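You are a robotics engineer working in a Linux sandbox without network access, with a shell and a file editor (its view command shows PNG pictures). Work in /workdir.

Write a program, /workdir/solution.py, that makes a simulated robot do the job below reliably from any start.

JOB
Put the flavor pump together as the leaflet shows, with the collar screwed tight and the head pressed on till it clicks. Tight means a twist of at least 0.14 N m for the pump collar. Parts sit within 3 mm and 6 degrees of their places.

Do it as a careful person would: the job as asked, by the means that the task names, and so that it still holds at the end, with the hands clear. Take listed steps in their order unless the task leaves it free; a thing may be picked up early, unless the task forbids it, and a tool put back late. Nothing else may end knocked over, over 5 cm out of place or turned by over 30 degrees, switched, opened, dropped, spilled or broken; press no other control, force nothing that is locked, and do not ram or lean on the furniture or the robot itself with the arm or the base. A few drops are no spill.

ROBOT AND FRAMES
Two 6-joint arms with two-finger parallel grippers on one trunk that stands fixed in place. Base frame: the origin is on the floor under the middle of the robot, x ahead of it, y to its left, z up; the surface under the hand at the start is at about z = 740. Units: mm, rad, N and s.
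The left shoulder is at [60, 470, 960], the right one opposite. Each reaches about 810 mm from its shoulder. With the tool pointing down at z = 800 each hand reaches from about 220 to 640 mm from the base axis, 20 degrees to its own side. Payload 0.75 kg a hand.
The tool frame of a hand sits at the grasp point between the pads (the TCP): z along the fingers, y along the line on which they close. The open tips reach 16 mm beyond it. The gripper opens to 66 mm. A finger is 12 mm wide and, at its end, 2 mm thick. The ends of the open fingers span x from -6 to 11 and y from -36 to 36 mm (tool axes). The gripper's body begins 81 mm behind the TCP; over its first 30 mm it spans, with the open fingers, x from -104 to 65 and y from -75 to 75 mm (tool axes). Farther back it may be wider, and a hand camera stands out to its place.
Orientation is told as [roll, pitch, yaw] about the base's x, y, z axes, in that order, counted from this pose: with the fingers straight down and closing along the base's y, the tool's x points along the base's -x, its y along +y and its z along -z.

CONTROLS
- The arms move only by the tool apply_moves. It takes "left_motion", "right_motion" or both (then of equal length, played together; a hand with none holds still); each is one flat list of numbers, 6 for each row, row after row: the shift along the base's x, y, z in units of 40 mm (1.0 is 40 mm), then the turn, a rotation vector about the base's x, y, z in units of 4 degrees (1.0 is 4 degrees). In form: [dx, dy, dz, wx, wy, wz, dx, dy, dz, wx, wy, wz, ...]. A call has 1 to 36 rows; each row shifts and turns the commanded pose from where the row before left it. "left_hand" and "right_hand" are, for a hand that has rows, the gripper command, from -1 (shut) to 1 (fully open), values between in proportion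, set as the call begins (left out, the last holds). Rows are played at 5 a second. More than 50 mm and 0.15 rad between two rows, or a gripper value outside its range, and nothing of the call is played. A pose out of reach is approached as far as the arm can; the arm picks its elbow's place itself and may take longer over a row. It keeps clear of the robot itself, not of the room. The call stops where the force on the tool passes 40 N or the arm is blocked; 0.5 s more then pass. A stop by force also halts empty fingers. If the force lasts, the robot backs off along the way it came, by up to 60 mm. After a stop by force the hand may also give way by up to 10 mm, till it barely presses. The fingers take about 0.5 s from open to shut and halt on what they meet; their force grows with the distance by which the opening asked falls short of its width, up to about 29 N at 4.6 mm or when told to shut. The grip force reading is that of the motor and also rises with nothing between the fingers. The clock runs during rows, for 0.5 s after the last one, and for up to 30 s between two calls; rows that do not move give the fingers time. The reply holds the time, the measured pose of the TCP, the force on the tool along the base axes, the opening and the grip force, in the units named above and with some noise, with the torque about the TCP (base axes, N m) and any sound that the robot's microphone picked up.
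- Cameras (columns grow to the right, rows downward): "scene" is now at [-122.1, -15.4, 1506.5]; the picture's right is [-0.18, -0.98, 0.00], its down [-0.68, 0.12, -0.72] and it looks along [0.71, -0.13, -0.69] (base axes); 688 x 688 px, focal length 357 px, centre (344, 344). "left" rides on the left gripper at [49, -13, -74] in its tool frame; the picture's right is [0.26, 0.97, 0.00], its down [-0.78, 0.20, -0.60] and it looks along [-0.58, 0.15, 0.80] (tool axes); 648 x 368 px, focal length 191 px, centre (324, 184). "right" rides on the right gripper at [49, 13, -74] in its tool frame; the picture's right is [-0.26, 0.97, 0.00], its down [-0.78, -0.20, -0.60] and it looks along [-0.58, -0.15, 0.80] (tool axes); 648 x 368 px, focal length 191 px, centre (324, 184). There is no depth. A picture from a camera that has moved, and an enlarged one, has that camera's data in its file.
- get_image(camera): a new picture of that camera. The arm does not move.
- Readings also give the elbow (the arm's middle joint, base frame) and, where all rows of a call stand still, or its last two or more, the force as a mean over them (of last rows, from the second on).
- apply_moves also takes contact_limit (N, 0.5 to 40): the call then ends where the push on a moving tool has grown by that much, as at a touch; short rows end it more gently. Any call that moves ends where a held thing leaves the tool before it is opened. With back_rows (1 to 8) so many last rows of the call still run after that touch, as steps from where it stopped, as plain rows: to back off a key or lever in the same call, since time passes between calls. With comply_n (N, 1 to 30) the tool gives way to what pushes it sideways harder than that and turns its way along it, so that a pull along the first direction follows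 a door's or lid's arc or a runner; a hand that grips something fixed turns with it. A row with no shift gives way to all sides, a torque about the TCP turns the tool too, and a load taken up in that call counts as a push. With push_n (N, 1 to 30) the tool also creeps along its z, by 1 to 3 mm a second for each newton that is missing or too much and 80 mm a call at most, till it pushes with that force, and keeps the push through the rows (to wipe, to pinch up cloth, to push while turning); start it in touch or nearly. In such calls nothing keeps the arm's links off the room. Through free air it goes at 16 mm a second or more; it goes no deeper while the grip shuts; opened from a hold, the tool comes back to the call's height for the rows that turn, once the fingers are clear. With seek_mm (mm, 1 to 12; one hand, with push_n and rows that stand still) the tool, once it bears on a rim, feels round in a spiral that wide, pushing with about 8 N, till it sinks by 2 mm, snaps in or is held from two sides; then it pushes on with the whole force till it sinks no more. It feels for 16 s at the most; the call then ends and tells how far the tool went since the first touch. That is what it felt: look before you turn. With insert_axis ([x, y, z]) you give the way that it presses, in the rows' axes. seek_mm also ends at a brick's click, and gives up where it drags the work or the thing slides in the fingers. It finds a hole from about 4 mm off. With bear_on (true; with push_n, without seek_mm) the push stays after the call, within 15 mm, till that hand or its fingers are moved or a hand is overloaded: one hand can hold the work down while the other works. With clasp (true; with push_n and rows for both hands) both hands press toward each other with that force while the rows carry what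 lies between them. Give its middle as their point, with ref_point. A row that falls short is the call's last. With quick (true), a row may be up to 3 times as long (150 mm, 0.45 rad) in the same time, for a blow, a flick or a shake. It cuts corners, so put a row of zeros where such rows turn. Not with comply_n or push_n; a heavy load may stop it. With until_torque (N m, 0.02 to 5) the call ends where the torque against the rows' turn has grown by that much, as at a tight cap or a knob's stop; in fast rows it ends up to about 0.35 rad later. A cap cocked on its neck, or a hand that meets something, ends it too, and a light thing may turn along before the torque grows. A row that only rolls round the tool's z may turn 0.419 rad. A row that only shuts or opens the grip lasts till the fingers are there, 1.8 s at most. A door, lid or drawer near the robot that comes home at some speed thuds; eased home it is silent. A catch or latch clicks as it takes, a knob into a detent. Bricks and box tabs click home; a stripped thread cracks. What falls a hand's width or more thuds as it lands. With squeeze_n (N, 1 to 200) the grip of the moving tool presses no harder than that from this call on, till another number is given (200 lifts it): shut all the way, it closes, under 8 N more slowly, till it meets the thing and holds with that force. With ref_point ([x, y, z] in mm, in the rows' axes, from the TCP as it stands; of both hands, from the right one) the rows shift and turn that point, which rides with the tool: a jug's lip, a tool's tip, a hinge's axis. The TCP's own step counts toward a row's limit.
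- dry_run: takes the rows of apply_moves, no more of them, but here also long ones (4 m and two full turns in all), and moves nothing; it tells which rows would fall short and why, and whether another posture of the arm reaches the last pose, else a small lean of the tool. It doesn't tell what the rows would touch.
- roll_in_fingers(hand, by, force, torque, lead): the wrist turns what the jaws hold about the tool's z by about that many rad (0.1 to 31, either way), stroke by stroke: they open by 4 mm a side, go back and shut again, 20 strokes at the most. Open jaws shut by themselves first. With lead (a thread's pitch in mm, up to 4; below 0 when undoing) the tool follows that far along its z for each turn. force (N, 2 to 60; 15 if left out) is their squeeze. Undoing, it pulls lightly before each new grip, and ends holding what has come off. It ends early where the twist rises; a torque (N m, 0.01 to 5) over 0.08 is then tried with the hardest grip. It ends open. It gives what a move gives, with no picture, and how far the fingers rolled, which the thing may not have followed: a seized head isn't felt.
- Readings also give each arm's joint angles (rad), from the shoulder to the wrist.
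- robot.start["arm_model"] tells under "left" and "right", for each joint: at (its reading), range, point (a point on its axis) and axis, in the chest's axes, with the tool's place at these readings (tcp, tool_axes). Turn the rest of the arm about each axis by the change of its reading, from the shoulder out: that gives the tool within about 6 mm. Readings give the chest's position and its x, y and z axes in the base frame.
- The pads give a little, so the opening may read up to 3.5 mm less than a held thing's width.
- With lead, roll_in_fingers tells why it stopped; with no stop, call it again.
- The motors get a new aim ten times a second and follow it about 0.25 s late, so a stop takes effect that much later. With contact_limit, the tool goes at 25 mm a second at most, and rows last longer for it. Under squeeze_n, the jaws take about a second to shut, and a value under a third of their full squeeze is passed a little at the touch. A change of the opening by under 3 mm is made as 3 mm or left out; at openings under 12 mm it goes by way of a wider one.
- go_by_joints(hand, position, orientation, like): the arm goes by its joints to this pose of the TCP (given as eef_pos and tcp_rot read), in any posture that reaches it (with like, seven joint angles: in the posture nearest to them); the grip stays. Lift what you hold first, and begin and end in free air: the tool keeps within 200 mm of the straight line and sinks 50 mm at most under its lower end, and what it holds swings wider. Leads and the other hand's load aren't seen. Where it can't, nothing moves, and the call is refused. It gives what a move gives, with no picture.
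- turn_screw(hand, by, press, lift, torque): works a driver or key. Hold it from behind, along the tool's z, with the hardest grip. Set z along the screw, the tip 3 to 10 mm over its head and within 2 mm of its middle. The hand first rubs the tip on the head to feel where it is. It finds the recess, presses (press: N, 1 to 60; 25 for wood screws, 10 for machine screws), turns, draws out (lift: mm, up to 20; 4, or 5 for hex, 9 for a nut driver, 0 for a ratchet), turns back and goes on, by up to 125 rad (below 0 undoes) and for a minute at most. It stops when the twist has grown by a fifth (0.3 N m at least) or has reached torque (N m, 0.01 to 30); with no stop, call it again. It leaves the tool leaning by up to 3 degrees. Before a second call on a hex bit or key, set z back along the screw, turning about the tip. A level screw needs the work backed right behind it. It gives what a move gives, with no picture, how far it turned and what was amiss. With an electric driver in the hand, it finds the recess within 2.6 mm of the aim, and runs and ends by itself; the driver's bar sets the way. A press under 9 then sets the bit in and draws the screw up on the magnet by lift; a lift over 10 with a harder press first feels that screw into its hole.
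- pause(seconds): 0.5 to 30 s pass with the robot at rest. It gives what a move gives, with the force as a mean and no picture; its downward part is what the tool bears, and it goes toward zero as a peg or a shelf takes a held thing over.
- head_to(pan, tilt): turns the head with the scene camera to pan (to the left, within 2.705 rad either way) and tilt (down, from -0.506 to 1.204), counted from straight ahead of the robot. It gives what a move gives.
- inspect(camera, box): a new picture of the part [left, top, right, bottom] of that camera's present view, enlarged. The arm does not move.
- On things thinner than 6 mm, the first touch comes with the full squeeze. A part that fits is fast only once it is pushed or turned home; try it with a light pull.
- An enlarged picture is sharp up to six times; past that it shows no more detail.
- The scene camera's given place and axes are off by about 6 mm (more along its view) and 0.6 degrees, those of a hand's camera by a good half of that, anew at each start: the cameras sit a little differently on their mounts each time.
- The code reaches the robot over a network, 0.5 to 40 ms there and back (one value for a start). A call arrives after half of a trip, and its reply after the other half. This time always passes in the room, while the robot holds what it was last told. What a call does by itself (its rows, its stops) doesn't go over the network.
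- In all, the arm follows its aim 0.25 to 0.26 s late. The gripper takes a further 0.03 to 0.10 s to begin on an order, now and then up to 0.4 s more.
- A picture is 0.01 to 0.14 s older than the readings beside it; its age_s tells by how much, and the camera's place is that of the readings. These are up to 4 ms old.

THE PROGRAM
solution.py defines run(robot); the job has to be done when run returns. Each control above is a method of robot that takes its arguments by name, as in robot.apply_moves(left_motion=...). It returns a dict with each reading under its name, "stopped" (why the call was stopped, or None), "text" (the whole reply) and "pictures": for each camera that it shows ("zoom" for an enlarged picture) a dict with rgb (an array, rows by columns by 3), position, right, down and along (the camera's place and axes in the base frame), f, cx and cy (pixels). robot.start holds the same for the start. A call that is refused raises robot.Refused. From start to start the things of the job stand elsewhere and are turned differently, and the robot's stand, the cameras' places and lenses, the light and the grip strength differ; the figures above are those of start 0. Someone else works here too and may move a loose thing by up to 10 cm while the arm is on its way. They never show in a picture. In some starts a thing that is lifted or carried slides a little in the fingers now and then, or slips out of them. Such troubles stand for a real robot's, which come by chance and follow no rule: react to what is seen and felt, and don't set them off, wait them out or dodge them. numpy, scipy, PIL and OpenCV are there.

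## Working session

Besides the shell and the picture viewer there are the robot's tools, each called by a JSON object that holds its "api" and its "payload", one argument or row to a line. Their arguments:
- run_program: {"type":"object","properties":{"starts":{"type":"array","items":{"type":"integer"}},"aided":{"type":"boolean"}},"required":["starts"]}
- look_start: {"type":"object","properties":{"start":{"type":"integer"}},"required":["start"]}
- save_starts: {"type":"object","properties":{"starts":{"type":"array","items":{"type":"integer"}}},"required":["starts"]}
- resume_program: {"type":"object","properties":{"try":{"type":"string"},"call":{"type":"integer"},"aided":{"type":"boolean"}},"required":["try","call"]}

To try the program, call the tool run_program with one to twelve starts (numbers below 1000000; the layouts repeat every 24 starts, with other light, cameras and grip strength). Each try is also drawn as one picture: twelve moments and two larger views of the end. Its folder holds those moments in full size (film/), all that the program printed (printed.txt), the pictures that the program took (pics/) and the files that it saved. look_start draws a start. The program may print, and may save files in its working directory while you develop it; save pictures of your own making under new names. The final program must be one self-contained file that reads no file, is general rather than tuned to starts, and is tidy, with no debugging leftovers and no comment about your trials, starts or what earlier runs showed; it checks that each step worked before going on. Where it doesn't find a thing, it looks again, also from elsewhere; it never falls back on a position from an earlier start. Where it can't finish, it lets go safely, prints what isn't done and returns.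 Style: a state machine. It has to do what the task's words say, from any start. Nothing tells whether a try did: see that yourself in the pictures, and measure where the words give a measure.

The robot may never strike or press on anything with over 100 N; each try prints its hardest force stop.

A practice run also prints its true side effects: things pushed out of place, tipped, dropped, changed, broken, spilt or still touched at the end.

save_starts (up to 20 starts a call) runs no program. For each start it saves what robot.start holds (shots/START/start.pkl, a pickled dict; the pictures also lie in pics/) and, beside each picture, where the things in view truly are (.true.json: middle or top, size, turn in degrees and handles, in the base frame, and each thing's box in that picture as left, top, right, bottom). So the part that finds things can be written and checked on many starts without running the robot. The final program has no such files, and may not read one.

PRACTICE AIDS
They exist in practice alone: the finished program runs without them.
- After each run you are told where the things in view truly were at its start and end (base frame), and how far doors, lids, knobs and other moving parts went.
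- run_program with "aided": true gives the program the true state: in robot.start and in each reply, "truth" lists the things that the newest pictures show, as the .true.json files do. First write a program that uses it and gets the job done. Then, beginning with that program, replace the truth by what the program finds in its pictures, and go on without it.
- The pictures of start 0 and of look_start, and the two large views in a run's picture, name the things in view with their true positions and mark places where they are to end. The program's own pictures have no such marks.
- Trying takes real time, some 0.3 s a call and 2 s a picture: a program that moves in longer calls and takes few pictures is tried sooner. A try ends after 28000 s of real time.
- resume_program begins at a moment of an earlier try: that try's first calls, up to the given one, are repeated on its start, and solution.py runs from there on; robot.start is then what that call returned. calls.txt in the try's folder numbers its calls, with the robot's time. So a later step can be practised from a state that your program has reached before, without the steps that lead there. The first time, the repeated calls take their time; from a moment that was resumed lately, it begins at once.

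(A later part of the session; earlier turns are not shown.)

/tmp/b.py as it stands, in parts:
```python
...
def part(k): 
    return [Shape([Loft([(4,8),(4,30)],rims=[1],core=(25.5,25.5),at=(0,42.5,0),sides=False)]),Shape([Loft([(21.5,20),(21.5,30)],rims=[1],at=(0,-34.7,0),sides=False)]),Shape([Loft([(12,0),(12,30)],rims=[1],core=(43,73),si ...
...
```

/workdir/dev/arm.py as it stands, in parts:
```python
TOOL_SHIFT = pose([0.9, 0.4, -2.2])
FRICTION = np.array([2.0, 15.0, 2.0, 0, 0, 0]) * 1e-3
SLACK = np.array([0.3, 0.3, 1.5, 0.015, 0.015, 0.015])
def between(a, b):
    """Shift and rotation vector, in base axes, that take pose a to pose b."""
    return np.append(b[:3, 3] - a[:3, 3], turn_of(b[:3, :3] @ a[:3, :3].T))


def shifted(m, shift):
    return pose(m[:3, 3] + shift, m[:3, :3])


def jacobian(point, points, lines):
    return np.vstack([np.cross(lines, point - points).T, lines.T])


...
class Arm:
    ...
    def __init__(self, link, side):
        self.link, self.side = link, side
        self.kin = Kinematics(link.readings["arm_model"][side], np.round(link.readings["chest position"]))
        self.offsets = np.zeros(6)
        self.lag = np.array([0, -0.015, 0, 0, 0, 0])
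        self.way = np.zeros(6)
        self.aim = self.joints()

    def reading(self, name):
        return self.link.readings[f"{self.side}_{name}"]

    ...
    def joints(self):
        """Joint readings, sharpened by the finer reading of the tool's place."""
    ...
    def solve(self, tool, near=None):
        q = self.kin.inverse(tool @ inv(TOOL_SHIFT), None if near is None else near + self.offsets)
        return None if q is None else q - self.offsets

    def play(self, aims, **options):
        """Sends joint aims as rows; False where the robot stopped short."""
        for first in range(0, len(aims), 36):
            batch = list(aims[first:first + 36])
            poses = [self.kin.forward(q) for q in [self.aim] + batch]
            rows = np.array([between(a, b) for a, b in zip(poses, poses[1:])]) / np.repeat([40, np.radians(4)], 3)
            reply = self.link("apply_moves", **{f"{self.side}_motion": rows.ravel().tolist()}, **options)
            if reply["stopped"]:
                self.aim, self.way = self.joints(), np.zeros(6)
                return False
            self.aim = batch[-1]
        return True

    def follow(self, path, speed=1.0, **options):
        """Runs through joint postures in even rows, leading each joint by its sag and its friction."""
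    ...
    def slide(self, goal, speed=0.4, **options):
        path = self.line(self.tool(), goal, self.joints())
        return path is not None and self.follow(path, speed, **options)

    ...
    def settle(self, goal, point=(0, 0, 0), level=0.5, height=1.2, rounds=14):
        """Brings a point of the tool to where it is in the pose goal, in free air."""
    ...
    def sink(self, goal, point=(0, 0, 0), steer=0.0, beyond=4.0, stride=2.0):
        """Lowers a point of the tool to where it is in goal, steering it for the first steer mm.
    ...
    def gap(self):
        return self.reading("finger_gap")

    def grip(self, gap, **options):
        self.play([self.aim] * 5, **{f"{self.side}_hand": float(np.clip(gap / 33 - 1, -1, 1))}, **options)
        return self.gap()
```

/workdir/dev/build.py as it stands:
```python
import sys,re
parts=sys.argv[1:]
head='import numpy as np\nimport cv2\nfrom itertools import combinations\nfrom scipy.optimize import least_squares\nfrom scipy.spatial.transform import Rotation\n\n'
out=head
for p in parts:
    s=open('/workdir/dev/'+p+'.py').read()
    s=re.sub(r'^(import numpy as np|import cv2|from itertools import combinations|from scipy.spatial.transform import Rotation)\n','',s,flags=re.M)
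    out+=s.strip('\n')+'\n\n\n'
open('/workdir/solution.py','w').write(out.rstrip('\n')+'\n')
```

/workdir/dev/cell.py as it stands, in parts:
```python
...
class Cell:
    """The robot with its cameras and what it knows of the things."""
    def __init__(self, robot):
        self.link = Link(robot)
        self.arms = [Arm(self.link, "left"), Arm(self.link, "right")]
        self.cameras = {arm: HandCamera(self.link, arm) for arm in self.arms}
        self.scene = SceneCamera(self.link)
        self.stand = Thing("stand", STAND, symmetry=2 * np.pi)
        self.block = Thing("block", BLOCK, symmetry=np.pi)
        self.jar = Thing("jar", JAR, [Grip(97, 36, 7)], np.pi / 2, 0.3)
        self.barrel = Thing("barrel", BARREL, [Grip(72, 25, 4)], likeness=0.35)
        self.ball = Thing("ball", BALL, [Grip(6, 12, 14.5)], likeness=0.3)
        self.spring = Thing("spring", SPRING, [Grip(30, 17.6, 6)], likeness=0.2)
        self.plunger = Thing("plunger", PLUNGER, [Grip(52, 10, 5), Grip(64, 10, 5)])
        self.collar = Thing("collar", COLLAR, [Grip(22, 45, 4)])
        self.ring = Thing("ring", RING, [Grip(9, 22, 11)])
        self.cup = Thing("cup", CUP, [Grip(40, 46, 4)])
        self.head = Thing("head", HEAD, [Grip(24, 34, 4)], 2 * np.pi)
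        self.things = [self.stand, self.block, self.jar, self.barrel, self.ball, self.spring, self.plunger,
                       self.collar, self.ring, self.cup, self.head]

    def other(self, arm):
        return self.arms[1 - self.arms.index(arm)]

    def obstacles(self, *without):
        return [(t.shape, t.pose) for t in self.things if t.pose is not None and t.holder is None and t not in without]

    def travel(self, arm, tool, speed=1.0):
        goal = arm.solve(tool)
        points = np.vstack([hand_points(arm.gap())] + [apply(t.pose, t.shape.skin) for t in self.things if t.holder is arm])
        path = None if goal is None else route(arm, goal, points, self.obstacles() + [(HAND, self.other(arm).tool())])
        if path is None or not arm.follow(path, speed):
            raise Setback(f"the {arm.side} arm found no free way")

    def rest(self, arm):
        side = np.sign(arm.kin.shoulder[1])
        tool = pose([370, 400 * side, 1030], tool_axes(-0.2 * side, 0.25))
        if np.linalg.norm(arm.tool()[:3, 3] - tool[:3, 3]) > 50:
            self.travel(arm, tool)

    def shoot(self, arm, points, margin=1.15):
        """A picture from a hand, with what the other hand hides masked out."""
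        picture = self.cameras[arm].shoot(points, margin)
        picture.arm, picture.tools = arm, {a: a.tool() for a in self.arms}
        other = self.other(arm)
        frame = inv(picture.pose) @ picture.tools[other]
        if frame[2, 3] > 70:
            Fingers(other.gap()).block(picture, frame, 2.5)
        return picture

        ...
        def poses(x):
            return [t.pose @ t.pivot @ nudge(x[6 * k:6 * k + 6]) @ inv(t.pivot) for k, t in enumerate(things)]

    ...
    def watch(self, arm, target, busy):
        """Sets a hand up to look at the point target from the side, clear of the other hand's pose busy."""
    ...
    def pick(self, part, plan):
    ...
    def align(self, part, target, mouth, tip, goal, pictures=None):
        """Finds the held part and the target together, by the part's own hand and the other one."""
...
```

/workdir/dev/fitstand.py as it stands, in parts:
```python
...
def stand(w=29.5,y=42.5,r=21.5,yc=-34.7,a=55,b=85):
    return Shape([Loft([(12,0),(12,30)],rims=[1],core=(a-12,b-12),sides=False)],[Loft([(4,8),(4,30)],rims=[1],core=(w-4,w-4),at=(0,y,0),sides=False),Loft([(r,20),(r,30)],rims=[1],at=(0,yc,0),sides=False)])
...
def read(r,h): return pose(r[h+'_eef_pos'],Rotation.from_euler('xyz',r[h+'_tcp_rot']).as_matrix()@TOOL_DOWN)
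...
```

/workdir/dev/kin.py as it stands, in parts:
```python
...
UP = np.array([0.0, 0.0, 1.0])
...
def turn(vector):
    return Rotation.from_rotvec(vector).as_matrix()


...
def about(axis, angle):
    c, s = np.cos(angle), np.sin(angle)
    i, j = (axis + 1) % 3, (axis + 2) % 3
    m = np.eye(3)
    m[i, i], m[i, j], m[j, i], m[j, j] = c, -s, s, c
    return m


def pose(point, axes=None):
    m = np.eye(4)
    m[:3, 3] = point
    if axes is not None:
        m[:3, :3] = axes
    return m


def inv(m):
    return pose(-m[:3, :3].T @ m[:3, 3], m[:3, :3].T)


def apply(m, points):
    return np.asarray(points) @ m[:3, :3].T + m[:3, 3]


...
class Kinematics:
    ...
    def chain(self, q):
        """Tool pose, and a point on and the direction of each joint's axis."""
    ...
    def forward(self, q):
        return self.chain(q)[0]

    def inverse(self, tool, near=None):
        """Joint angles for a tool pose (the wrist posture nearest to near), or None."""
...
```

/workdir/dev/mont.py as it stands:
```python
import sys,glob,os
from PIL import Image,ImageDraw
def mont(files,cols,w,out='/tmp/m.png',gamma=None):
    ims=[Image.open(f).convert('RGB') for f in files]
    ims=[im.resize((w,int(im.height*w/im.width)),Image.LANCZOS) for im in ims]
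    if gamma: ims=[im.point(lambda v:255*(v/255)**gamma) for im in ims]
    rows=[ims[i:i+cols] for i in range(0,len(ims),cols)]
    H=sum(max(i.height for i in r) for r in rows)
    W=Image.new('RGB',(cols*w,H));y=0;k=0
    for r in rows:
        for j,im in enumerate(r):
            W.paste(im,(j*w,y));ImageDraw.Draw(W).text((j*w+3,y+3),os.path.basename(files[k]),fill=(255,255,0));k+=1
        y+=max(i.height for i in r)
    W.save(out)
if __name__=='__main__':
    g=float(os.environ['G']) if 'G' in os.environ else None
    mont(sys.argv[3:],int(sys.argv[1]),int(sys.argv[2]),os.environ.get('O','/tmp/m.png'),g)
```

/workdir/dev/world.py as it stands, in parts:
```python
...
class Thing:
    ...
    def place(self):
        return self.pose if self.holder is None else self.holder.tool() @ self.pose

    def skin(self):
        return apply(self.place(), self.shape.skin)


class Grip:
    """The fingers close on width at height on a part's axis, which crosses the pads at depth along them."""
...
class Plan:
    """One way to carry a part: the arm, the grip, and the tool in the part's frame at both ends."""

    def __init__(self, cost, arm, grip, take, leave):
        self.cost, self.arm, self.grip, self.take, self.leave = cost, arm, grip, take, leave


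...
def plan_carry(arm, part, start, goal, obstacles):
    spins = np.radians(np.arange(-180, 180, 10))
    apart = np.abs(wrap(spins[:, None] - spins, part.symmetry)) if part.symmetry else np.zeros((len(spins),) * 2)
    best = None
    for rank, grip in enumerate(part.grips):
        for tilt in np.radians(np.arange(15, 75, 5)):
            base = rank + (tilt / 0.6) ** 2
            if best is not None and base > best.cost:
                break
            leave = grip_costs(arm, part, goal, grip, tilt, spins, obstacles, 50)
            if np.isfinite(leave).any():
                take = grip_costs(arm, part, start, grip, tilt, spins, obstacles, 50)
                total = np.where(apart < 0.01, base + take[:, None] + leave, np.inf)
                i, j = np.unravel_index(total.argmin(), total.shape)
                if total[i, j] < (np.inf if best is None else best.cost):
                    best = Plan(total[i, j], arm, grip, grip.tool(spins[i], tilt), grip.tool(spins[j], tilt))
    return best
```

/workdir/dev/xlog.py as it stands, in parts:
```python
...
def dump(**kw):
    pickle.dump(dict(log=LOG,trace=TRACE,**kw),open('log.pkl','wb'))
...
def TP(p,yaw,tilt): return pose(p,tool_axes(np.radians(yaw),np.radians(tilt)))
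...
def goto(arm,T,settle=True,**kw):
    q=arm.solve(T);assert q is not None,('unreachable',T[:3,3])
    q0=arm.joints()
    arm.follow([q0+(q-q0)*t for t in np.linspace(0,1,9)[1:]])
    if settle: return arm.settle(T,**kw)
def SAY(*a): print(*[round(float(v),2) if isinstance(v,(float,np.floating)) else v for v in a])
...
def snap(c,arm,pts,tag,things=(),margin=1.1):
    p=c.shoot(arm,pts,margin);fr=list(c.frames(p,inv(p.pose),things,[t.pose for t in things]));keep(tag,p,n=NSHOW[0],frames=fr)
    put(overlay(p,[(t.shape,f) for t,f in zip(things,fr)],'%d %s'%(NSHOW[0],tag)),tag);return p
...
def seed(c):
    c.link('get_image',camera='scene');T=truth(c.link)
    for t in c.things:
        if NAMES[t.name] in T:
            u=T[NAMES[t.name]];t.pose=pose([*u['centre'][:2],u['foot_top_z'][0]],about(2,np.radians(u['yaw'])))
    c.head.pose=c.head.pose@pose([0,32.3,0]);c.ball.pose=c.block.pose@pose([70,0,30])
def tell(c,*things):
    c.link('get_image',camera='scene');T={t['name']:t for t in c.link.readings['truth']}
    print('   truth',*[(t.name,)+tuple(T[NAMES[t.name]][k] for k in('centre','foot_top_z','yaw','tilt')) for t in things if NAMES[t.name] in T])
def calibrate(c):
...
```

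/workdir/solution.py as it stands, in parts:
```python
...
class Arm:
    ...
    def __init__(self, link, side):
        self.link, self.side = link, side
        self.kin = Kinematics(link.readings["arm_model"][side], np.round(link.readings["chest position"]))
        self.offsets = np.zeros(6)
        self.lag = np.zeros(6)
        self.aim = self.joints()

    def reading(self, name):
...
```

```bash
cd /workdir/dev; python3 - <<'E'
s=open('world.py').read()
s=s.replace('''    """One way to carry a part: the arm, the grip, and the tool in the part's frame at both ends."""

    def __init__(self, cost, arm, grip, take, leave):
        self.cost, self.arm, self.grip, self.take, self.leave = cost, arm, grip, take, leave''','''    """One way to carry a part: the tool's pose in the part's frame, and the part's twist at its goal."""

    def __init__(self, cost, arm, grip, take, twist):
        self.cost, self.arm, self.grip, self.take, self.twist = cost, arm, grip, take, pose([0, 0, 0], about(2, twist))''')
s=s.replace("grip.tool(spins[i], tilt), grip.tool(spins[j], tilt))","grip.tool(spins[i], tilt), spins[j] - spins[i])")
open('world.py','w').write(s)
s=open('arm.py').read()
s=s.replace('''            self.aim = batch[-1]
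''','''            self.aim = batch[-1]
            if np.abs(self.aim - self.joints())[3] > 1.5:
                self.aim = self.kin.inverse(poses[-1], self.joints())
''')
open('arm.py','w').write(s)
E
cat > x13.py <<'E'
def upright(m): return pose(m[:3,3],about(2,np.arctan2(m[1,0],m[0,0])))
def carry(c,part,target,spot,tip,depth,steer=4,release=True,beyond=5):
    """spot: mouth in target frame"""
    mouth=lambda:upright(target.pose@pose(spot))
    plans=[p for a in c.arms for p in [plan_carry(a,part,part.pose,mouth()@pose(-UP*(tip+depth)),c.obstacles(part))] if p]
    plan=min(plans,key=lambda p:p.cost);arm=plan.arm;other=c.other(arm)
    print('==',part.name,arm.side,'cost %.1f tilt %.0f'%(plan.cost,np.degrees(np.arccos(-plan.take[2,2]))),'t',c.link.readings['clock'])
    c.rest(other)
    c.pick(part,plan)
    snap(c,arm,part.skin(),'held',[part],1.3)
    tool=lambda up:mouth()@plan.twist@pose(UP*(up-tip))@inv(part.pose)
    point=lambda:apply(part.pose,UP*tip)
    c.watch(other,mouth()[:3,3],tool(0))
    hover=max(14,tip+14 if part is c.collar else 0)
    c.travel(arm,tool(hover+15));arm.settle(tool(hover),point(),1.5,3)
    snap(c,other,np.vstack([part.skin(),arm.tool()[:3,3]+[[0,0,30]]]),'side',[part],1.2)
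    c.align(part,target,spot[2],min(tip,0),None)
    ok=arm.settle(tool(3),point(),0.5,1.0);n=len(TRACE)
    c.align(part,target,spot[2],min(tip,0),None)
    ok=arm.settle(tool(3),point(),0.5,1.0);n=len(TRACE)
    left=arm.sink(tool(-depth),point(),steer=3+steer,beyond=beyond)
    SAY('sunk',ok,'left',left,arm.reading('wrist_force'),'gap',arm.gap(),np.array(TRACE[n:n+5])[:,:3].round(1).tolist())
    snap(c,other,np.vstack([part.skin(),arm.tool()[:3,3]+[[0,0,30]]]),'down',[part,target],1.2)
    if release:
        part.pose=part.place();part.holder=None
        arm.grip(min(plan.grip.width+16,66));arm.slide(shifted(arm.tool(),UP*25-arm.tool()[:3,2]*15))
        tell(c,part,target,c.stand)
    return plan
def run(robot):
    c=Cell(robot)
    try:
        for a in c.arms: goto(a,TP([370,400*np.sign(a.kin.shoulder[1]),1030],-12*np.sign(a.kin.shoulder[1]),15),settle=False)
        seed(c);calibrate(c)
        carry(c,c.jar,c.stand,[0,42.5,30],0,22)
        carry(c,c.barrel,c.jar,[0,0,105],0,58)
        c.barrel.pose=c.jar.pose@pose(UP*11)
        carry(c,c.spring,c.barrel,[0,0,110],0,16)
        c.spring.pose=c.barrel.pose@pose(UP*50)
        carry(c,c.plunger,c.barrel,[0,0,110],0,16)
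    finally: dump()
E
python3 build.py kin vis arm shapes eyes world cell xlog x13
```

```text
(no output)
```

{"api": "run_program", "payload": {
  "starts": [0],
  "aided": true
}}

```text
start 0: the program ran to its end; ended at 380 s after 285 calls; force stops 0; side effects: none; picture: runs/013_start0/film.png
truly, at the start (base frame, mm): pump stand middle [537.0, 1.0, 755.0], turned -89.0 degrees; square pump jar middle [621.0, 121.0, 792.0], turned -82.0 degrees; pump barrel middle [565.0, -218.0, 801.0], turned -62.0 degrees; return spring middle [589.0, -262.0, 781.0], turned -62.0 degrees; pump plunger middle [610.0, -302.0, 800.0], turned -62.0 degrees; dose ring middle [406.0, -75.0, 747.0], turned -78.0 degrees; dosing cup middle [458.0, 155.0, 766.0], turned -104.0 degrees; pump collar middle [537.0, 179.0, 757.0], turned -117.0 degrees; pump head middle [383.0, -293.0, 754.0], turned -10.0 degrees; hub cap middle [468.0, 445.0, 748.0], turned -90.0 degrees; drying block middle [598.0, -279.0, 757.0], turned -62.0 degrees; crank grip middle [543.0, 460.0, 760.0], turned -90.0 degrees; wing nut middle [463.0, 515.0, 750.0], turned -20.0 degrees
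truly, at the end (base frame, mm): pump stand middle [534.0, 1.0, 755.0], turned -81.0 degrees; square pump jar middle [574.0, 9.0, 800.0], turned -81.0 degrees; pump barrel middle [320.0, 295.0, 754.0], turned -25.0 degrees; valve ball middle [631.0, -342.0, 776.0], turned -62.0 degrees; return spring middle [573.0, 9.0, 761.0], turned -153.0 degrees; pump plunger middle [585.0, 26.0, 790.0], turned -23.0 degrees; dose ring middle [406.0, -75.0, 747.0], turned -78.0 degrees; dosing cup middle [458.0, 155.0, 766.0], turned -104.0 degrees; pump collar middle [537.0, 179.0, 757.0], turned -117.0 degrees; pump head middle [383.0, -293.0, 754.0], turned -10.0 degrees; flavor pump leaflet middle [804.0, -91.0, 873.0], turned -92.0 degrees; drying block middle [597.0, -280.0, 757.0], turned -62.0 degrees; hub cap middle [468.0, 445.0, 748.0], turned -90.0 degrees; crank grip middle [543.0, 460.0, 760.0], turned -90.0 degrees

   truth ('jar', [579.0, 2.0, 800.0], [748.0, 853.0], -89.0, 0) ('stand', [537.0, 1.0, 755.0], [740.0, 770.0], -89.0, 0) ('stand', [537.0, 1.0, 755.0], [740.0, 770.0], -89.0, 0)
== barrel right cost 4.3 tilt 40 t 133.0
  9 study barrel [0.66] [-0.8 -0.9  2.4  0.3 -0.   0. ]
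  10 study barrel [0.66 0.59] [-0.  -0.1  0.   0.1  0.   0. ]
pick barrel left -0.83 [0.83 0.74 0.83] gap 27.3 28.7 [0.73 0.64 0.83]
  14 align barrel [0.6  0.1  0.64 0.13] [-0.2 -0.2 -0.2 -0.3 -0.7 -0. ] [-0.1  0.4  0.6 -0.6  0.2 -0. ]
  16 align barrel [0.58 0.12 0.58 0.14] [ 0.2  0.1 -0.  -0.2  0.1 -0. ] [-0.2  0.3 -0.5 -0.5  0.1  0. ]
sunk True left 5.83 [-4.3, -5.3, 3.1] gap 26.8 [[-0.3, 0.2, -61.1], [3.8, 3.2, -49.6], [2.3, 2.4, -51.4], [2.8, 1.6, -49.6], [2.5, 1.2, -48.6]]
   truth ('barrel', [576.0, 1.0, 864.0], [804.0, 924.0], -88.0, 17) ('jar', [579.0, 3.0, 800.0], [748.0, 853.0], -89.0, 0) ('stand', [537.0, 1.0, 755.0], [740.0, 770.0], -89.0, 0)
== spring right cost 3.9 tilt 45 t 206.6
  18 study spring [0.47] [ 1.5 -2.1 -0.  -0.1  0.1  0. ]
  19 study spring [0.43 0.41] [ 0.5 -0.  -0.7 -0.   0.2  0. ]
pick spring left -1.66 [0.93 0.45 1.66] gap 15.8 29.0 [-0.26 -0.44  1.6 ]
  23 align spring [0.52 0.12 0.46 0.09] [ 0.4 -0.2  2.7 -0.2  0.7  0. ] [-1.6 -0.9  0.3  0.1 -0.1  0. ]
  25 align spring [0.46 0.11 0.39 0.11] [-0.2  0.   0.4 -0.   0.6  0. ] [-1.  -0.7 -0.5 -0.1 -0.3 -0. ]
sunk True left 2.22 [0.9, 0.7, 1.1] gap 15.8 [[-0.3, 0.2, -18.9], [1.5, -2.1, -15.0], [0.4, -1.2, -14.7], [-1.3, -0.3, -14.3], [-1.0, -0.3, -13.8]]
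   truth ('spring', [566.0, 6.0, 762.0], [752.0, 771.0], -147.0, 90) ('barrel', [320.0, 295.0, 754.0], [727.0, 780.0], -25.0, 86) ('stand', [534.0, 1.0, 755.0], [740.0, 770.0], -81.0, 0)
== plunger right cost 2.6 tilt 45 t 289.5
  27 study plunger [0.77] [-1.  -2.7  3.   0.3 -0.1  0. ]
  28 study plunger [0.79 0.77] [ 0.4 -0.2  0.4  0.2  0.2 -0. ]
pick plunger left -0.07 [0.55 0.05 0.07] gap 8.6 28.6 [ 0.37 -0.03  0.07]
  32 align plunger [0.71 0.08 0.68 0.09] [ 0.8 -0.1 -1.2 -0.5 -0.8 -0. ] [ 0.7 -2.2 -2.3  0.1  0.  -0. ]
  34 align plunger [0.72 0.19 0.68 0.13] [ 0.9 -0.  -0.8 -0.1  0.1  0. ] [-0.1  0.4  4.5  0.2  0.3 -0. ]
sunk True left -0.51 [-1.5, -2.0, 1.1] gap 8.6 [[0.3, -0.1, -19.1], [-0.6, 0.2, -19.2], [0.9, 0.6, -13.5], [0.0, -0.6, -13.9], [-0.8, -0.2, -14.3]]
   truth ('plunger', [585.0, 26.0, 790.0], [753.0, 827.0], -23.0, 0) ('barrel', [320.0, 295.0, 754.0], [727.0, 780.0], -25.0, 86) ('stand', [534.0, 1.0, 755.0], [740.0, 770.0], -81.0, 0)
```

```bash
cd /workdir/runs/013_start0; head -14 printed.txt | cut -c1-230; ls v | tr '\n' ' '; python3 /workdir/dev/mont.py 3 600 v/00[2-8]* v/01[0-7]*
```

```text
cal [0.81 0.81 0.82 0.8 ] [-1.29 -5.27] [0.65 0.46 0.58 0.92 0.84 0.77 0.56 1.  ]
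== jar left cost 1.4 tilt 40 t 64.4
  0 study jar [0.49] [ 0.5  1.8  1.3  0.   0.5 -0.8]
  1 study jar [0.52 0.5 ] [ 0.4  0.2 -0.1 -0.4  0.6  0.9]
pick jar left 3.93 [-1.05 -0.29 -3.93] gap 35.0 29.1 [-1.55 -0.78 -4.06]
  5 align jar [0.4  0.45 0.61 0.63] [ 0.6  0.6  1.3  0.1  0.4 -1.5] [-0.1  0.6 -0.3  0.4 -0.1 -0.3]
  7 align jar [0.43 0.45 0.69 0.62] [-0.   0.2  0.1 -0.1 -0.1 -0.2] [ 0.2 -0.3  0.2  0.1  0.  -0.1]
sunk True left 15.63 [0.8, -1.2, -0.3] gap 35.0 [[0.1, -0.1, -25.6], [-0.3, 0.4, -24.9], [0.5, -0.3, -22.3], [-0.1, 0.4, -21.7], [-1.7, -0.1, -20.6]]
   truth ('jar', [579.0, 2.0, 800.0], [748.0, 853.0], -89.0, 0) ('stand', [537.0, 1.0, 755.0], [740.0, 770.0], -89.0, 0) ('stand', [537.0, 1.0, 755.0], [740.0, 770.0], -89.0, 0)
== barrel right cost 4.3 tilt 40 t 133.0
  9 study barrel [0.66] [-0.8 -0.9  2.4  0.3 -0.   0. ]
  10 study barrel [0.66 0.59] [-0.  -0.1  0.   0.1  0.   0. ]
pick barrel left -0.83 [0.83 0.74 0.83] gap 27.3 28.7 [0.73 0.64 0.83]
  14 align barrel [0.6  0.1  0.64 0.13] [-0.2 -0.2 -0.2 -0.3 -0.7 -0. ] [-0.1  0.4  0.6 -0.6  0.2 -0. ]
000_study_jar.jpg 001_study_jar.jpg 002_held.jpg 003_side.jpg 004_align_jar.jpg 005_align_jar.jpg 006_align_jar.jpg 007_align_jar.jpg 008_down.jpg 009_study_barrel.jpg 010_study_barrel.jpg 011_held.jpg 012_side.jpg 013_align_barrel.jpg 014_align_barrel.jpg 015_align_barrel.jpg 016_align_barrel.jpg 017_down.jpg 018_study_spring.jpg 019_study_spring.jpg 020_held.jpg 021_side.jpg 022_align_spring.jpg 023_align_spring.jpg 024_align_spring.jpg 025_align_spring.jpg 026_down.jpg 027_study_plunger.jpg 028_study_plunger.jpg 029_held.jpg 030_side.jpg 031_align_plunger.jpg 032_align_plunger.jpg 033_align_plunger.jpg 034_align_plunger.jpg 035_down.jpg 
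```

View /tmp/m.png

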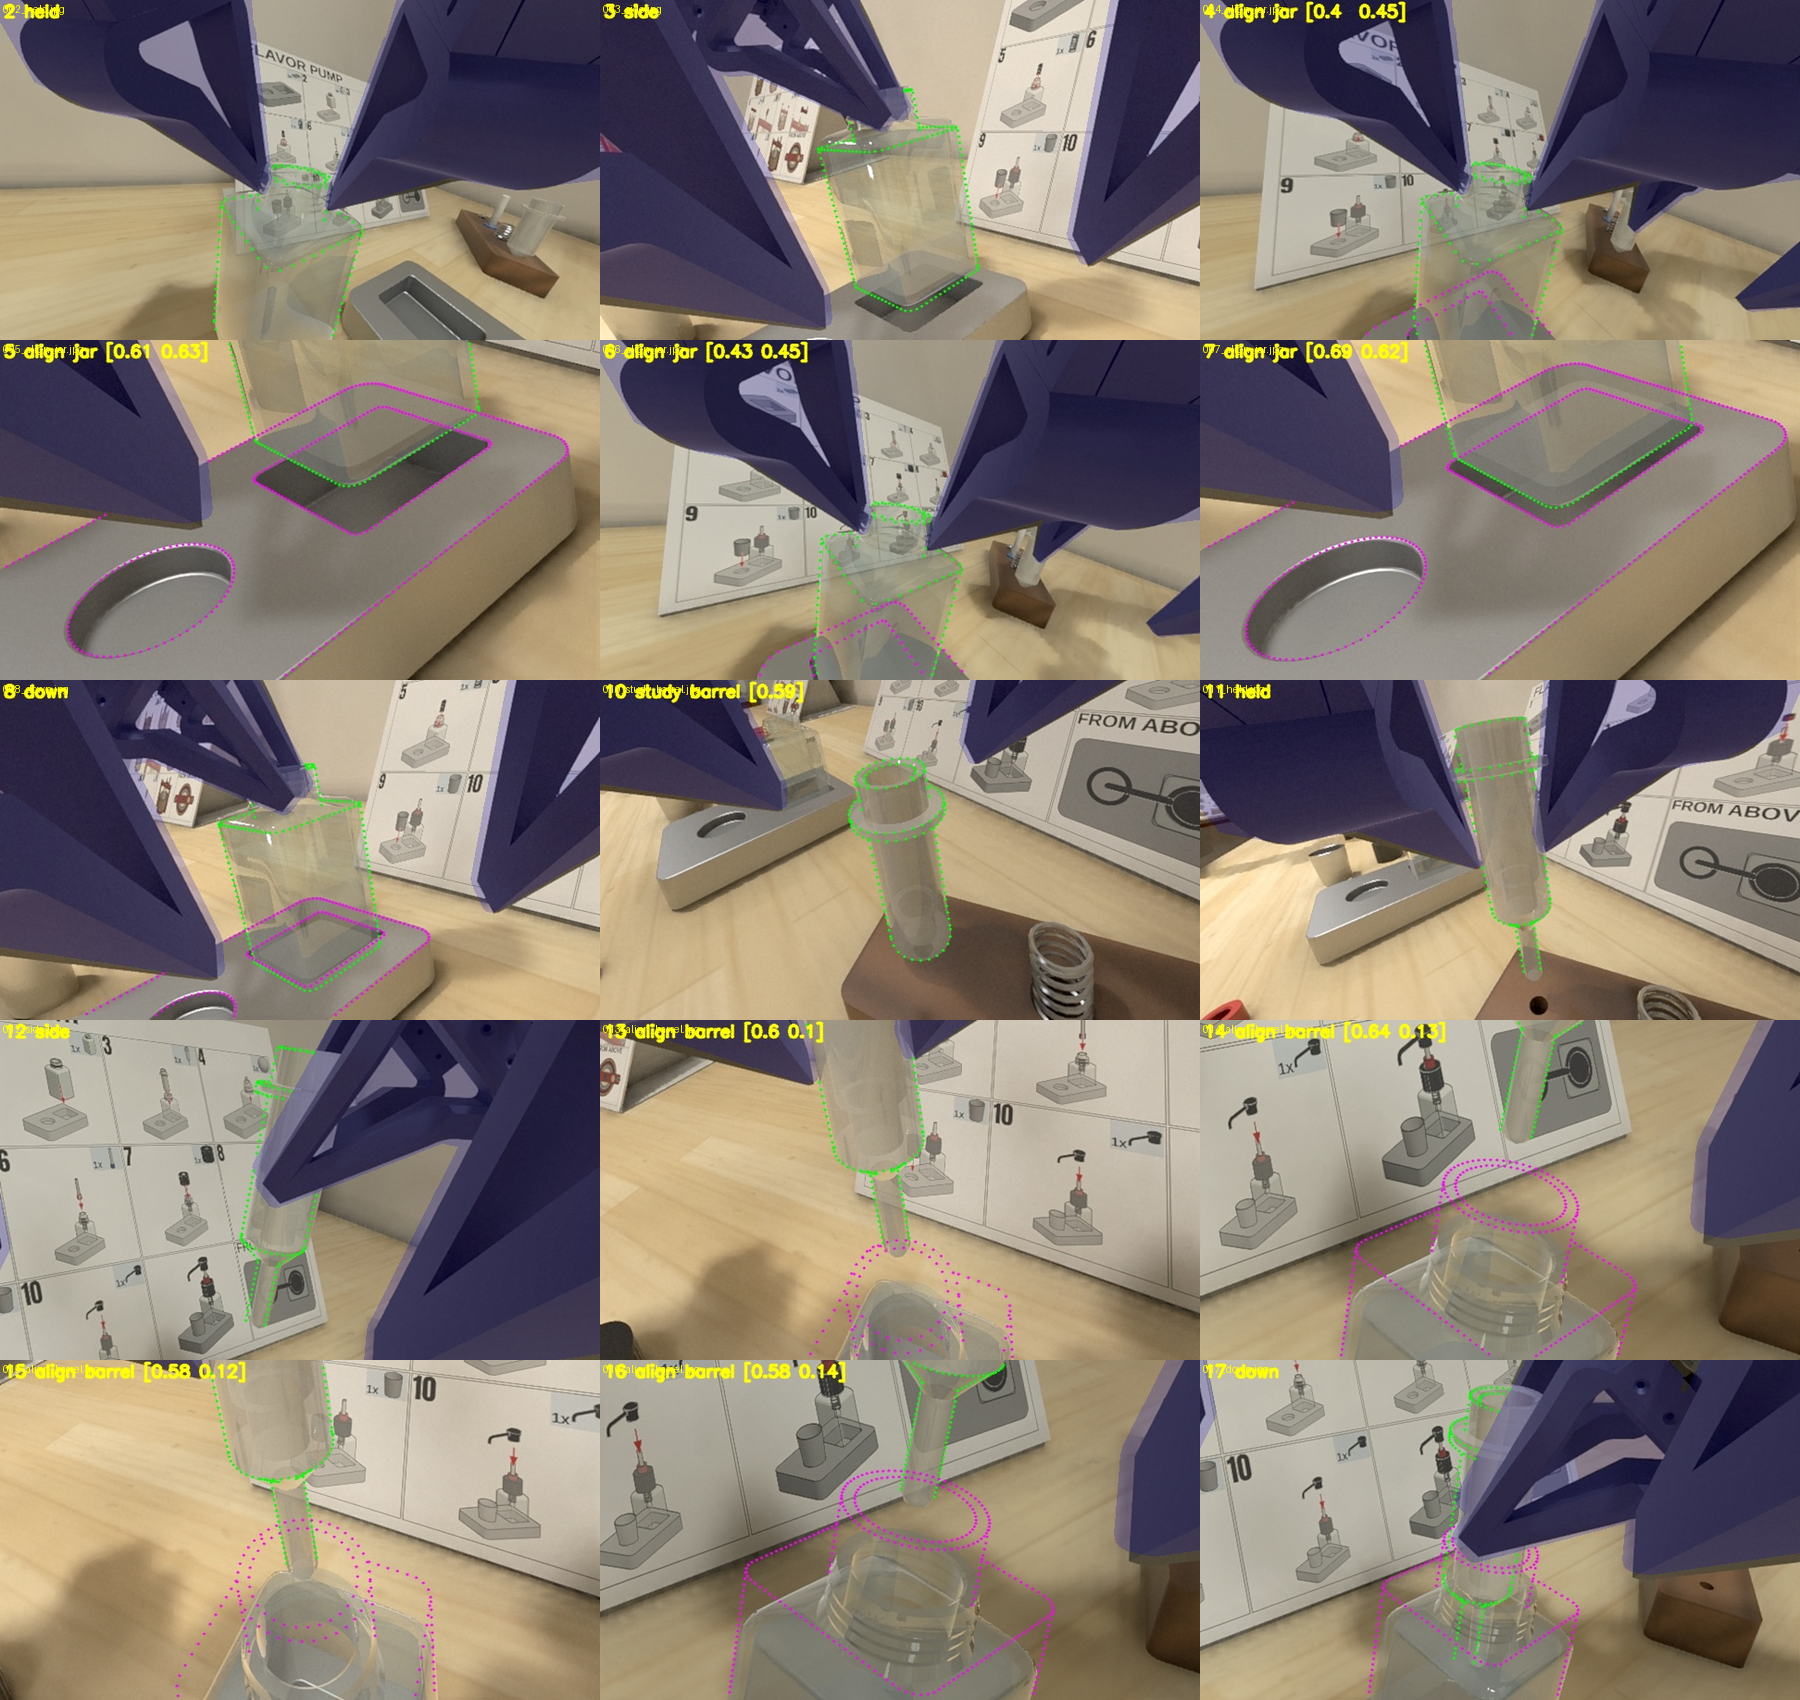

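```bash
cd /workdir/dev
python3 - <<'E'
s=open('arm.py').read()
s=s.replace('''FRICTION = np.array([2.0, 15.0, 2.0, 0, 0, 0]) * 1e-3''','''FRICTION = np.array([2.0, 0, 2.0, 0, 0, 0]) * 1e-3''')
s=s.replace('''        self.lag = np.array([0, -0.015, 0, 0, 0, 0])
''','''        self.lag = np.zeros(6)
        self.sag = {1: -0.007, -1: -0.040}
''')
a=s.index('    def play(self')
s=s[:a]+'''    def lever(self, q):
        """How far the wrist is out from the shoulder, in units of its usual reach."""
        return np.hypot(*(self.kin.chain(q)[1][3] - self.kin.shoulder)[:2]) / 550

    def lead(self, q, way):
        """The aim that holds the joints at q when they have come the given way."""
        aim = q + self.lag + way * FRICTION
        aim[1] = q[1] + np.interp(way[1], [-1, 1], [self.sag[-1], self.sag[1]]) * self.lever(q)
        return aim

    def learn(self, before):
        """Takes the joints' lag behind their aim from a move through free air."""
        q = self.joints()
        self.lag = self.aim - q - self.way * FRICTION
        if abs(self.way[1]) == 1:
            way = int(self.way[1])
            sag = (self.aim[1] - q[1]) / self.lever(q)
            if (q[1] - before[1]) * way > 0.003 or (sag - self.sag[way]) * way > 0:
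                self.sag[way] += 0.7 * (sag - self.sag[way])

    def push(self):
        """The upward force on the tool, as the shoulder feels it."""
        tool, points, lines = self.kin.chain(self.joints())
        slope = jacobian(tool[:3, 3], points, lines)[:, 1]
        return slope @ np.append(self.reading("wrist_force"), 1000 * np.array(self.reading("torque"))) / slope[2]

    def play(self, aims, **options):
        """Sends joint aims as rows; False where the robot stopped short."""
        for first in range(0, len(aims), 36):
            batch = list(aims[first:first + 36])
            poses = [self.kin.forward(q) for q in [self.aim] + batch]
            rows = np.array([between(a, b) for a, b in zip(poses, poses[1:])]) / np.repeat([40, np.radians(4)], 3)
            reply = self.link("apply_moves", **{f"{self.side}_motion": rows.ravel().tolist()}, **options)
            if reply["stopped"]:
                self.aim, self.way = self.joints(), np.zeros(6)
                return False
            self.aim = batch[-1]
            if np.abs(self.aim - self.joints())[3] > 1.5:
                self.aim = self.kin.inverse(poses[-1], self.joints())
        return True

    def follow(self, path, speed=1.0, **options):
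        """Runs through joint postures in even rows, leading each joint by its sag and its friction."""
        aims, last = [self.aim], self.joints()
        for q in path:
            self.way = np.clip(self.way + (q - last) / 0.003, -1, 1)
            aims += [self.lead(last + 0.1 * (q - last), self.way), self.lead(q, self.way)]
            last = q
        aims = np.array(aims)
        places = np.array([self.kin.forward(q)[:3, 3] for q in aims])
        turns = np.abs(np.diff(aims, axis=0))
        lengths = np.maximum.reduce([np.linalg.norm(np.diff(places, axis=0), axis=1) / 25,
                                     turns.max(1) / 0.07, turns.sum(1) / 0.14, np.full(len(turns), 1e-6)])
        marks = np.append(0, np.cumsum(lengths)) / speed
        times = np.linspace(0, marks[-1], int(marks[-1]) + 2)[1:]
        rows = np.column_stack([np.interp(times, marks, column) for column in aims.T])
        return self.play([*rows, rows[-1]], **options)

    def line(self, start, goal, near):
        """Postures along a straight line, or None where it leaves the reach."""
        way = between(start, goal)
        count = int(max(np.linalg.norm(way[:3]) / 10, np.linalg.norm(way[3:]) / 0.05)) + 1
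        path = []
        for t in np.linspace(0, 1, count + 1)[1:]:
            near = self.solve(pose(start[:3, 3] + t * way[:3], turn(t * way[3:]) @ start[:3, :3]), near)
            if near is None:
                return None
            path.append(near)
        return path

    def slide(self, goal, speed=0.4, **options):
        path = self.line(self.tool(), goal, self.joints())
        return path is not None and self.follow(path, speed, **options)

    def park(self):
        """Eases the shoulder to the middle of its friction, where it doesn't creep."""
        if self.way[1]:
            self.way[1] = 0
            aim = self.aim.copy()
            aim[1] = self.lead(self.joints(), self.way)[1]
            self.play([aim, aim])

    def miss(self, goal, point):
        return between(self.tool() @ pose(point), goal @ pose(point))

    def jog(self, move, point, resting=(), **options):
        """A small move of a point of the tool, made without the resting joints."""
        q = self.joints()
        slopes = jacobian(apply(self.tool(q), point), *self.kin.chain(q + self.offsets)[1:]) / SLACK[:, None]
        slopes[:, list(resting)] = 0
        step = np.linalg.solve(slopes.T @ slopes + np.eye(6) / 0.03 ** 2, slopes.T @ (move / SLACK))
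        way = np.where(np.abs(step) > 2e-4, np.sign(step), self.way * (np.arange(6) != 1))
        aim = self.aim + step + (way - self.way) * FRICTION
        if way[1] != self.way[1]:
            aim[1] = self.lead(q + step, way * 0.85)[1]
        self.way = way
        return self.play([aim, aim], **options)

    def settle(self, goal, point=(0, 0, 0), level=0.5, height=1.2, rounds=14):
        """Brings a point of the tool to where it is in the pose goal, in free air."""
        for _ in range(rounds):
            miss, before = self.miss(goal, point), self.joints()
            off, turned = np.hypot(*miss[:2]), np.abs(miss[3:]).max()
            TRACE.append([0, *miss[:3], self.push(), self.way[1], 1e3 * (self.aim - before)[1], 1e3 * self.sag[1], 1e3 * self.sag[-1], self.lever(before)])
            if off < level and abs(miss[2]) < height and turned < 0.015:
                return True
            resting = [0] * int(off < 1.5 and turned < 0.02) + [1] * int(abs(miss[2]) < height)
            gain = 0.55 if off < 1.5 else 0.85
            if not self.jog(miss * [gain, gain, 0.85, 0.4, 0.4, 0.4], point, resting):
                break
            self.learn(before)
        return False

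    def sink(self, goal, point=(0, 0, 0), steer=0.0, force=3.5, stride=2.0):
        """Lowers a point of the tool to where it is in goal, or till it presses with force.

        It is steered for the first steer mm. Returns the height that is left.
        """
        top = -self.miss(goal, point)[2]
        for _ in range(int(top / stride) + 15):
            miss = self.miss(goal, point)
            TRACE.append([1, *miss[:3], self.push(), self.way[1], 1e3 * (self.aim - self.joints())[1], *self.reading("wrist_force")])
            if miss[2] > -0.7 or self.push() > force:
                break
            steered = top + miss[2] < steer
            drop = min(stride if steered else 1.5 * stride, max(-miss[2], 1.5))
            if not self.jog(np.array([*miss[:2] * 0.5 * steered, -drop, 0, 0, 0]), point):
                break
        return -self.miss(goal, point)[2]

    def gap(self):
        return self.reading("finger_gap")

    def grip(self, gap, **options):
        self.park()
        self.play([self.aim] * 5, **{f"{self.side}_hand": float(np.clip(gap / 33 - 1, -1, 1))}, **options)
        return self.gap()
'''
open('arm.py','w').write(s)
s=open('cell.py').read()
s=s.replace("[Grip(72, 25, 4)]","[Grip(105.5, 25, 11)]")
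s=s.replace('''        picture = self.cameras[arm].shoot(points, margin)
''','''        for a in self.arms:
            a.park()
        picture = self.cameras[arm].shoot(points, margin)
''')
open('cell.py','w').write(s)
s=open('x13.py').read()
s=s.replace("steer=3+steer,beyond=beyond","steer=3+steer,force=beyond").replace("beyond=5","beyond=3.5")
s=s.replace(",np.array(TRACE[n:n+5])[:,:3].round(1).tolist())",")")
s=s[:s.index("        carry(c,c.jar")]+'''        carry(c,c.jar,c.stand,[0,42.5,30],0,25)
        c.jar.pose=c.stand.pose@pose([0,42.5,8])
        carry(c,c.barrel,c.jar,[0,0,105],0,97)
        c.barrel.pose=c.jar.pose@pose(UP*11)
        carry(c,c.ball,c.barrel,[0,0,110],0,1)
        c.ball.pose=c.barrel.pose@pose(UP*35)
        carry(c,c.spring,c.barrel,[0,0,110],0,16)
        c.spring.pose=c.barrel.pose@pose(UP*50)
        carry(c,c.plunger,c.barrel,[0,0,110],0,30)
    finally: dump()
'''
open('x13.py','w').write(s)
E
python3 build.py kin vis arm shapes eyes world cell xlog x13
```

```text
(no output)
```

{"api": "run_program", "payload": {
  "starts": [0],
  "aided": true
}}

```text
start 0: the program crashed; ended at 225 s after 161 calls; force stops 0; side effects: pu barrel is still touched; picture: runs/014_start0/film.png
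truly, at the start (base frame, mm): pump stand middle [537.0, 1.0, 755.0], turned -89.0 degrees; square pump jar middle [621.0, 121.0, 792.0], turned -82.0 degrees; pump barrel middle [565.0, -218.0, 801.0], turned -62.0 degrees; return spring middle [589.0, -262.0, 781.0], turned -62.0 degrees; pump plunger middle [610.0, -302.0, 800.0], turned -62.0 degrees; dose ring middle [406.0, -75.0, 747.0], turned -78.0 degrees; dosing cup middle [458.0, 155.0, 766.0], turned -104.0 degrees; pump collar middle [537.0, 179.0, 757.0], turned -117.0 degrees; pump head middle [383.0, -293.0, 754.0], turned -10.0 degrees; hub cap middle [468.0, 445.0, 748.0], turned -90.0 degrees; drying block middle [598.0, -279.0, 757.0], turned -62.0 degrees; crank grip middle [543.0, 460.0, 760.0], turned -90.0 degrees; wing nut middle [463.0, 515.0, 750.0], turned -20.0 degrees
truly, at the end (base frame, mm): pump stand middle [537.0, 1.0, 755.0], turned -89.0 degrees; square pump jar middle [579.0, 2.0, 800.0], turned -89.0 degrees; pump barrel middle [584.0, 4.0, 929.0], turned -81.0 degrees; valve ball middle [630.0, -341.0, 776.0], turned -62.0 degrees; return spring middle [588.0, -262.0, 781.0], turned -62.0 degrees; pump plunger middle [609.0, -301.0, 800.0], turned -62.0 degrees; dose ring middle [406.0, -75.0, 747.0], turned -78.0 degrees; dosing cup middle [458.0, 155.0, 766.0], turned -104.0 degrees; pump collar middle [537.0, 179.0, 757.0], turned -117.0 degrees; pump head middle [383.0, -293.0, 754.0], turned -10.0 degrees; flavor pump leaflet middle [804.0, -91.0, 873.0], turned -92.0 degrees; drying block middle [597.0, -279.0, 757.0], turned -62.0 degrees; hub cap middle [468.0, 445.0, 748.0], turned -90.0 degrees; crank grip middle [543.0, 460.0, 760.0], turned -90.0 degrees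; wing nut middle [463.0, 515.0, 750.0], turned -20.0 degrees
cal [0.8  0.81 0.81 0.8 ] [-0.55 -5.46] [0.56 0.36 0.59 0.91 0.78 0.73 0.59 1.16]
== jar left cost 1.4 tilt 40 t 64.5
  0 study jar [0.52] [ 2.   2.9 -0.2 -0.1  0.2 -0.4]
  1 study jar [0.47 0.47] [-1.7 -1.   1.2  0.3  0.6 -1.4]
pick jar left 4.35 [-1.75 -0.45 -4.35] gap 35.0 29.0 [-1.43 -0.53 -4.56]
  5 align jar [0.43 0.46 0.56 0.67] [0.5 0.3 1.4 0.5 0.6 0.2] [-0.1  0.7 -0.7  0.4 -0.1 -0.3]
  7 align jar [0.4  0.49 0.67 0.67] [-0.3  0.3  0.  -0.2 -0.1 -0.3] [-0.3 -0.2  0.3  0.1  0.1 -0.1]
sunk True left 4.98 [-4.0, 4.8, 6.3] gap 35.0
   truth ('jar', [579.0, 2.0, 800.0], [748.0, 853.0], -89.0, 0) ('stand', [537.0, 1.0, 755.0], [740.0, 770.0], -89.0, 0) ('stand', [537.0, 1.0, 755.0], [740.0, 770.0], -89.0, 0)
== barrel right cost 4.4 tilt 40 t 150.0
  9 study barrel [0.65] [-0.8 -1.1  2.1  0.4 -0.1  0. ]
  10 study barrel [0.66 0.62] [ 0.1 -0.1  0.3  0.1 -0.   0. ]
pick barrel left -1.34 [ 0.34 -0.44  1.34] gap 31.0 28.8 [ 0.36 -1.76  0.84]
  14 align barrel [0.6  0.39 0.65 0.57] [ 2.1  0.2  0.5 -0.8  1.1  0. ] [ 1.2  0.4 -0.7  0.   0.3  0. ]
Traceback (most recent call last):
  File "solution.py", line 1168, in run
    carry(c,c.barrel,c.jar,[0,0,105],0,97)
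    ~~~~~^^^^^^^^^^^^^^^^^^^^^^^^^^^^^^^^^
  File "solution.py", line 1150, in carry
    ok=arm.settle(tool(3),point(),0.5,1.0);n=len(TRACE)
  File "solution.py", line 587, in settle
    if not self.jog(miss * [gain, gain, 0.85, 0.4, 0.4, 0.4], point, resting):
           ~~~~~~~~^^^^^^^^^^^^^^^^^^^^^^^^^^^^^^^^^^^^^^^^^^^^^^^^^^^^^^^^^^
  File "solution.py", line 575, in jog
    return self.play([aim, aim], **options)
           ~~~~~~~~~^^^^^^^^^^^^^^^^^^^^^^^
  File "solution.py", line 511, in play
    reply = self.link("apply_moves", **{f"{self.side}_motion": rows.ravel().tolist()}, **options)
  File "solution.py", line 440, in __call__
    reply = getattr(self.robot, control)(**arguments)
Refused: row 1 steps farther than a row can; nothing moved
```

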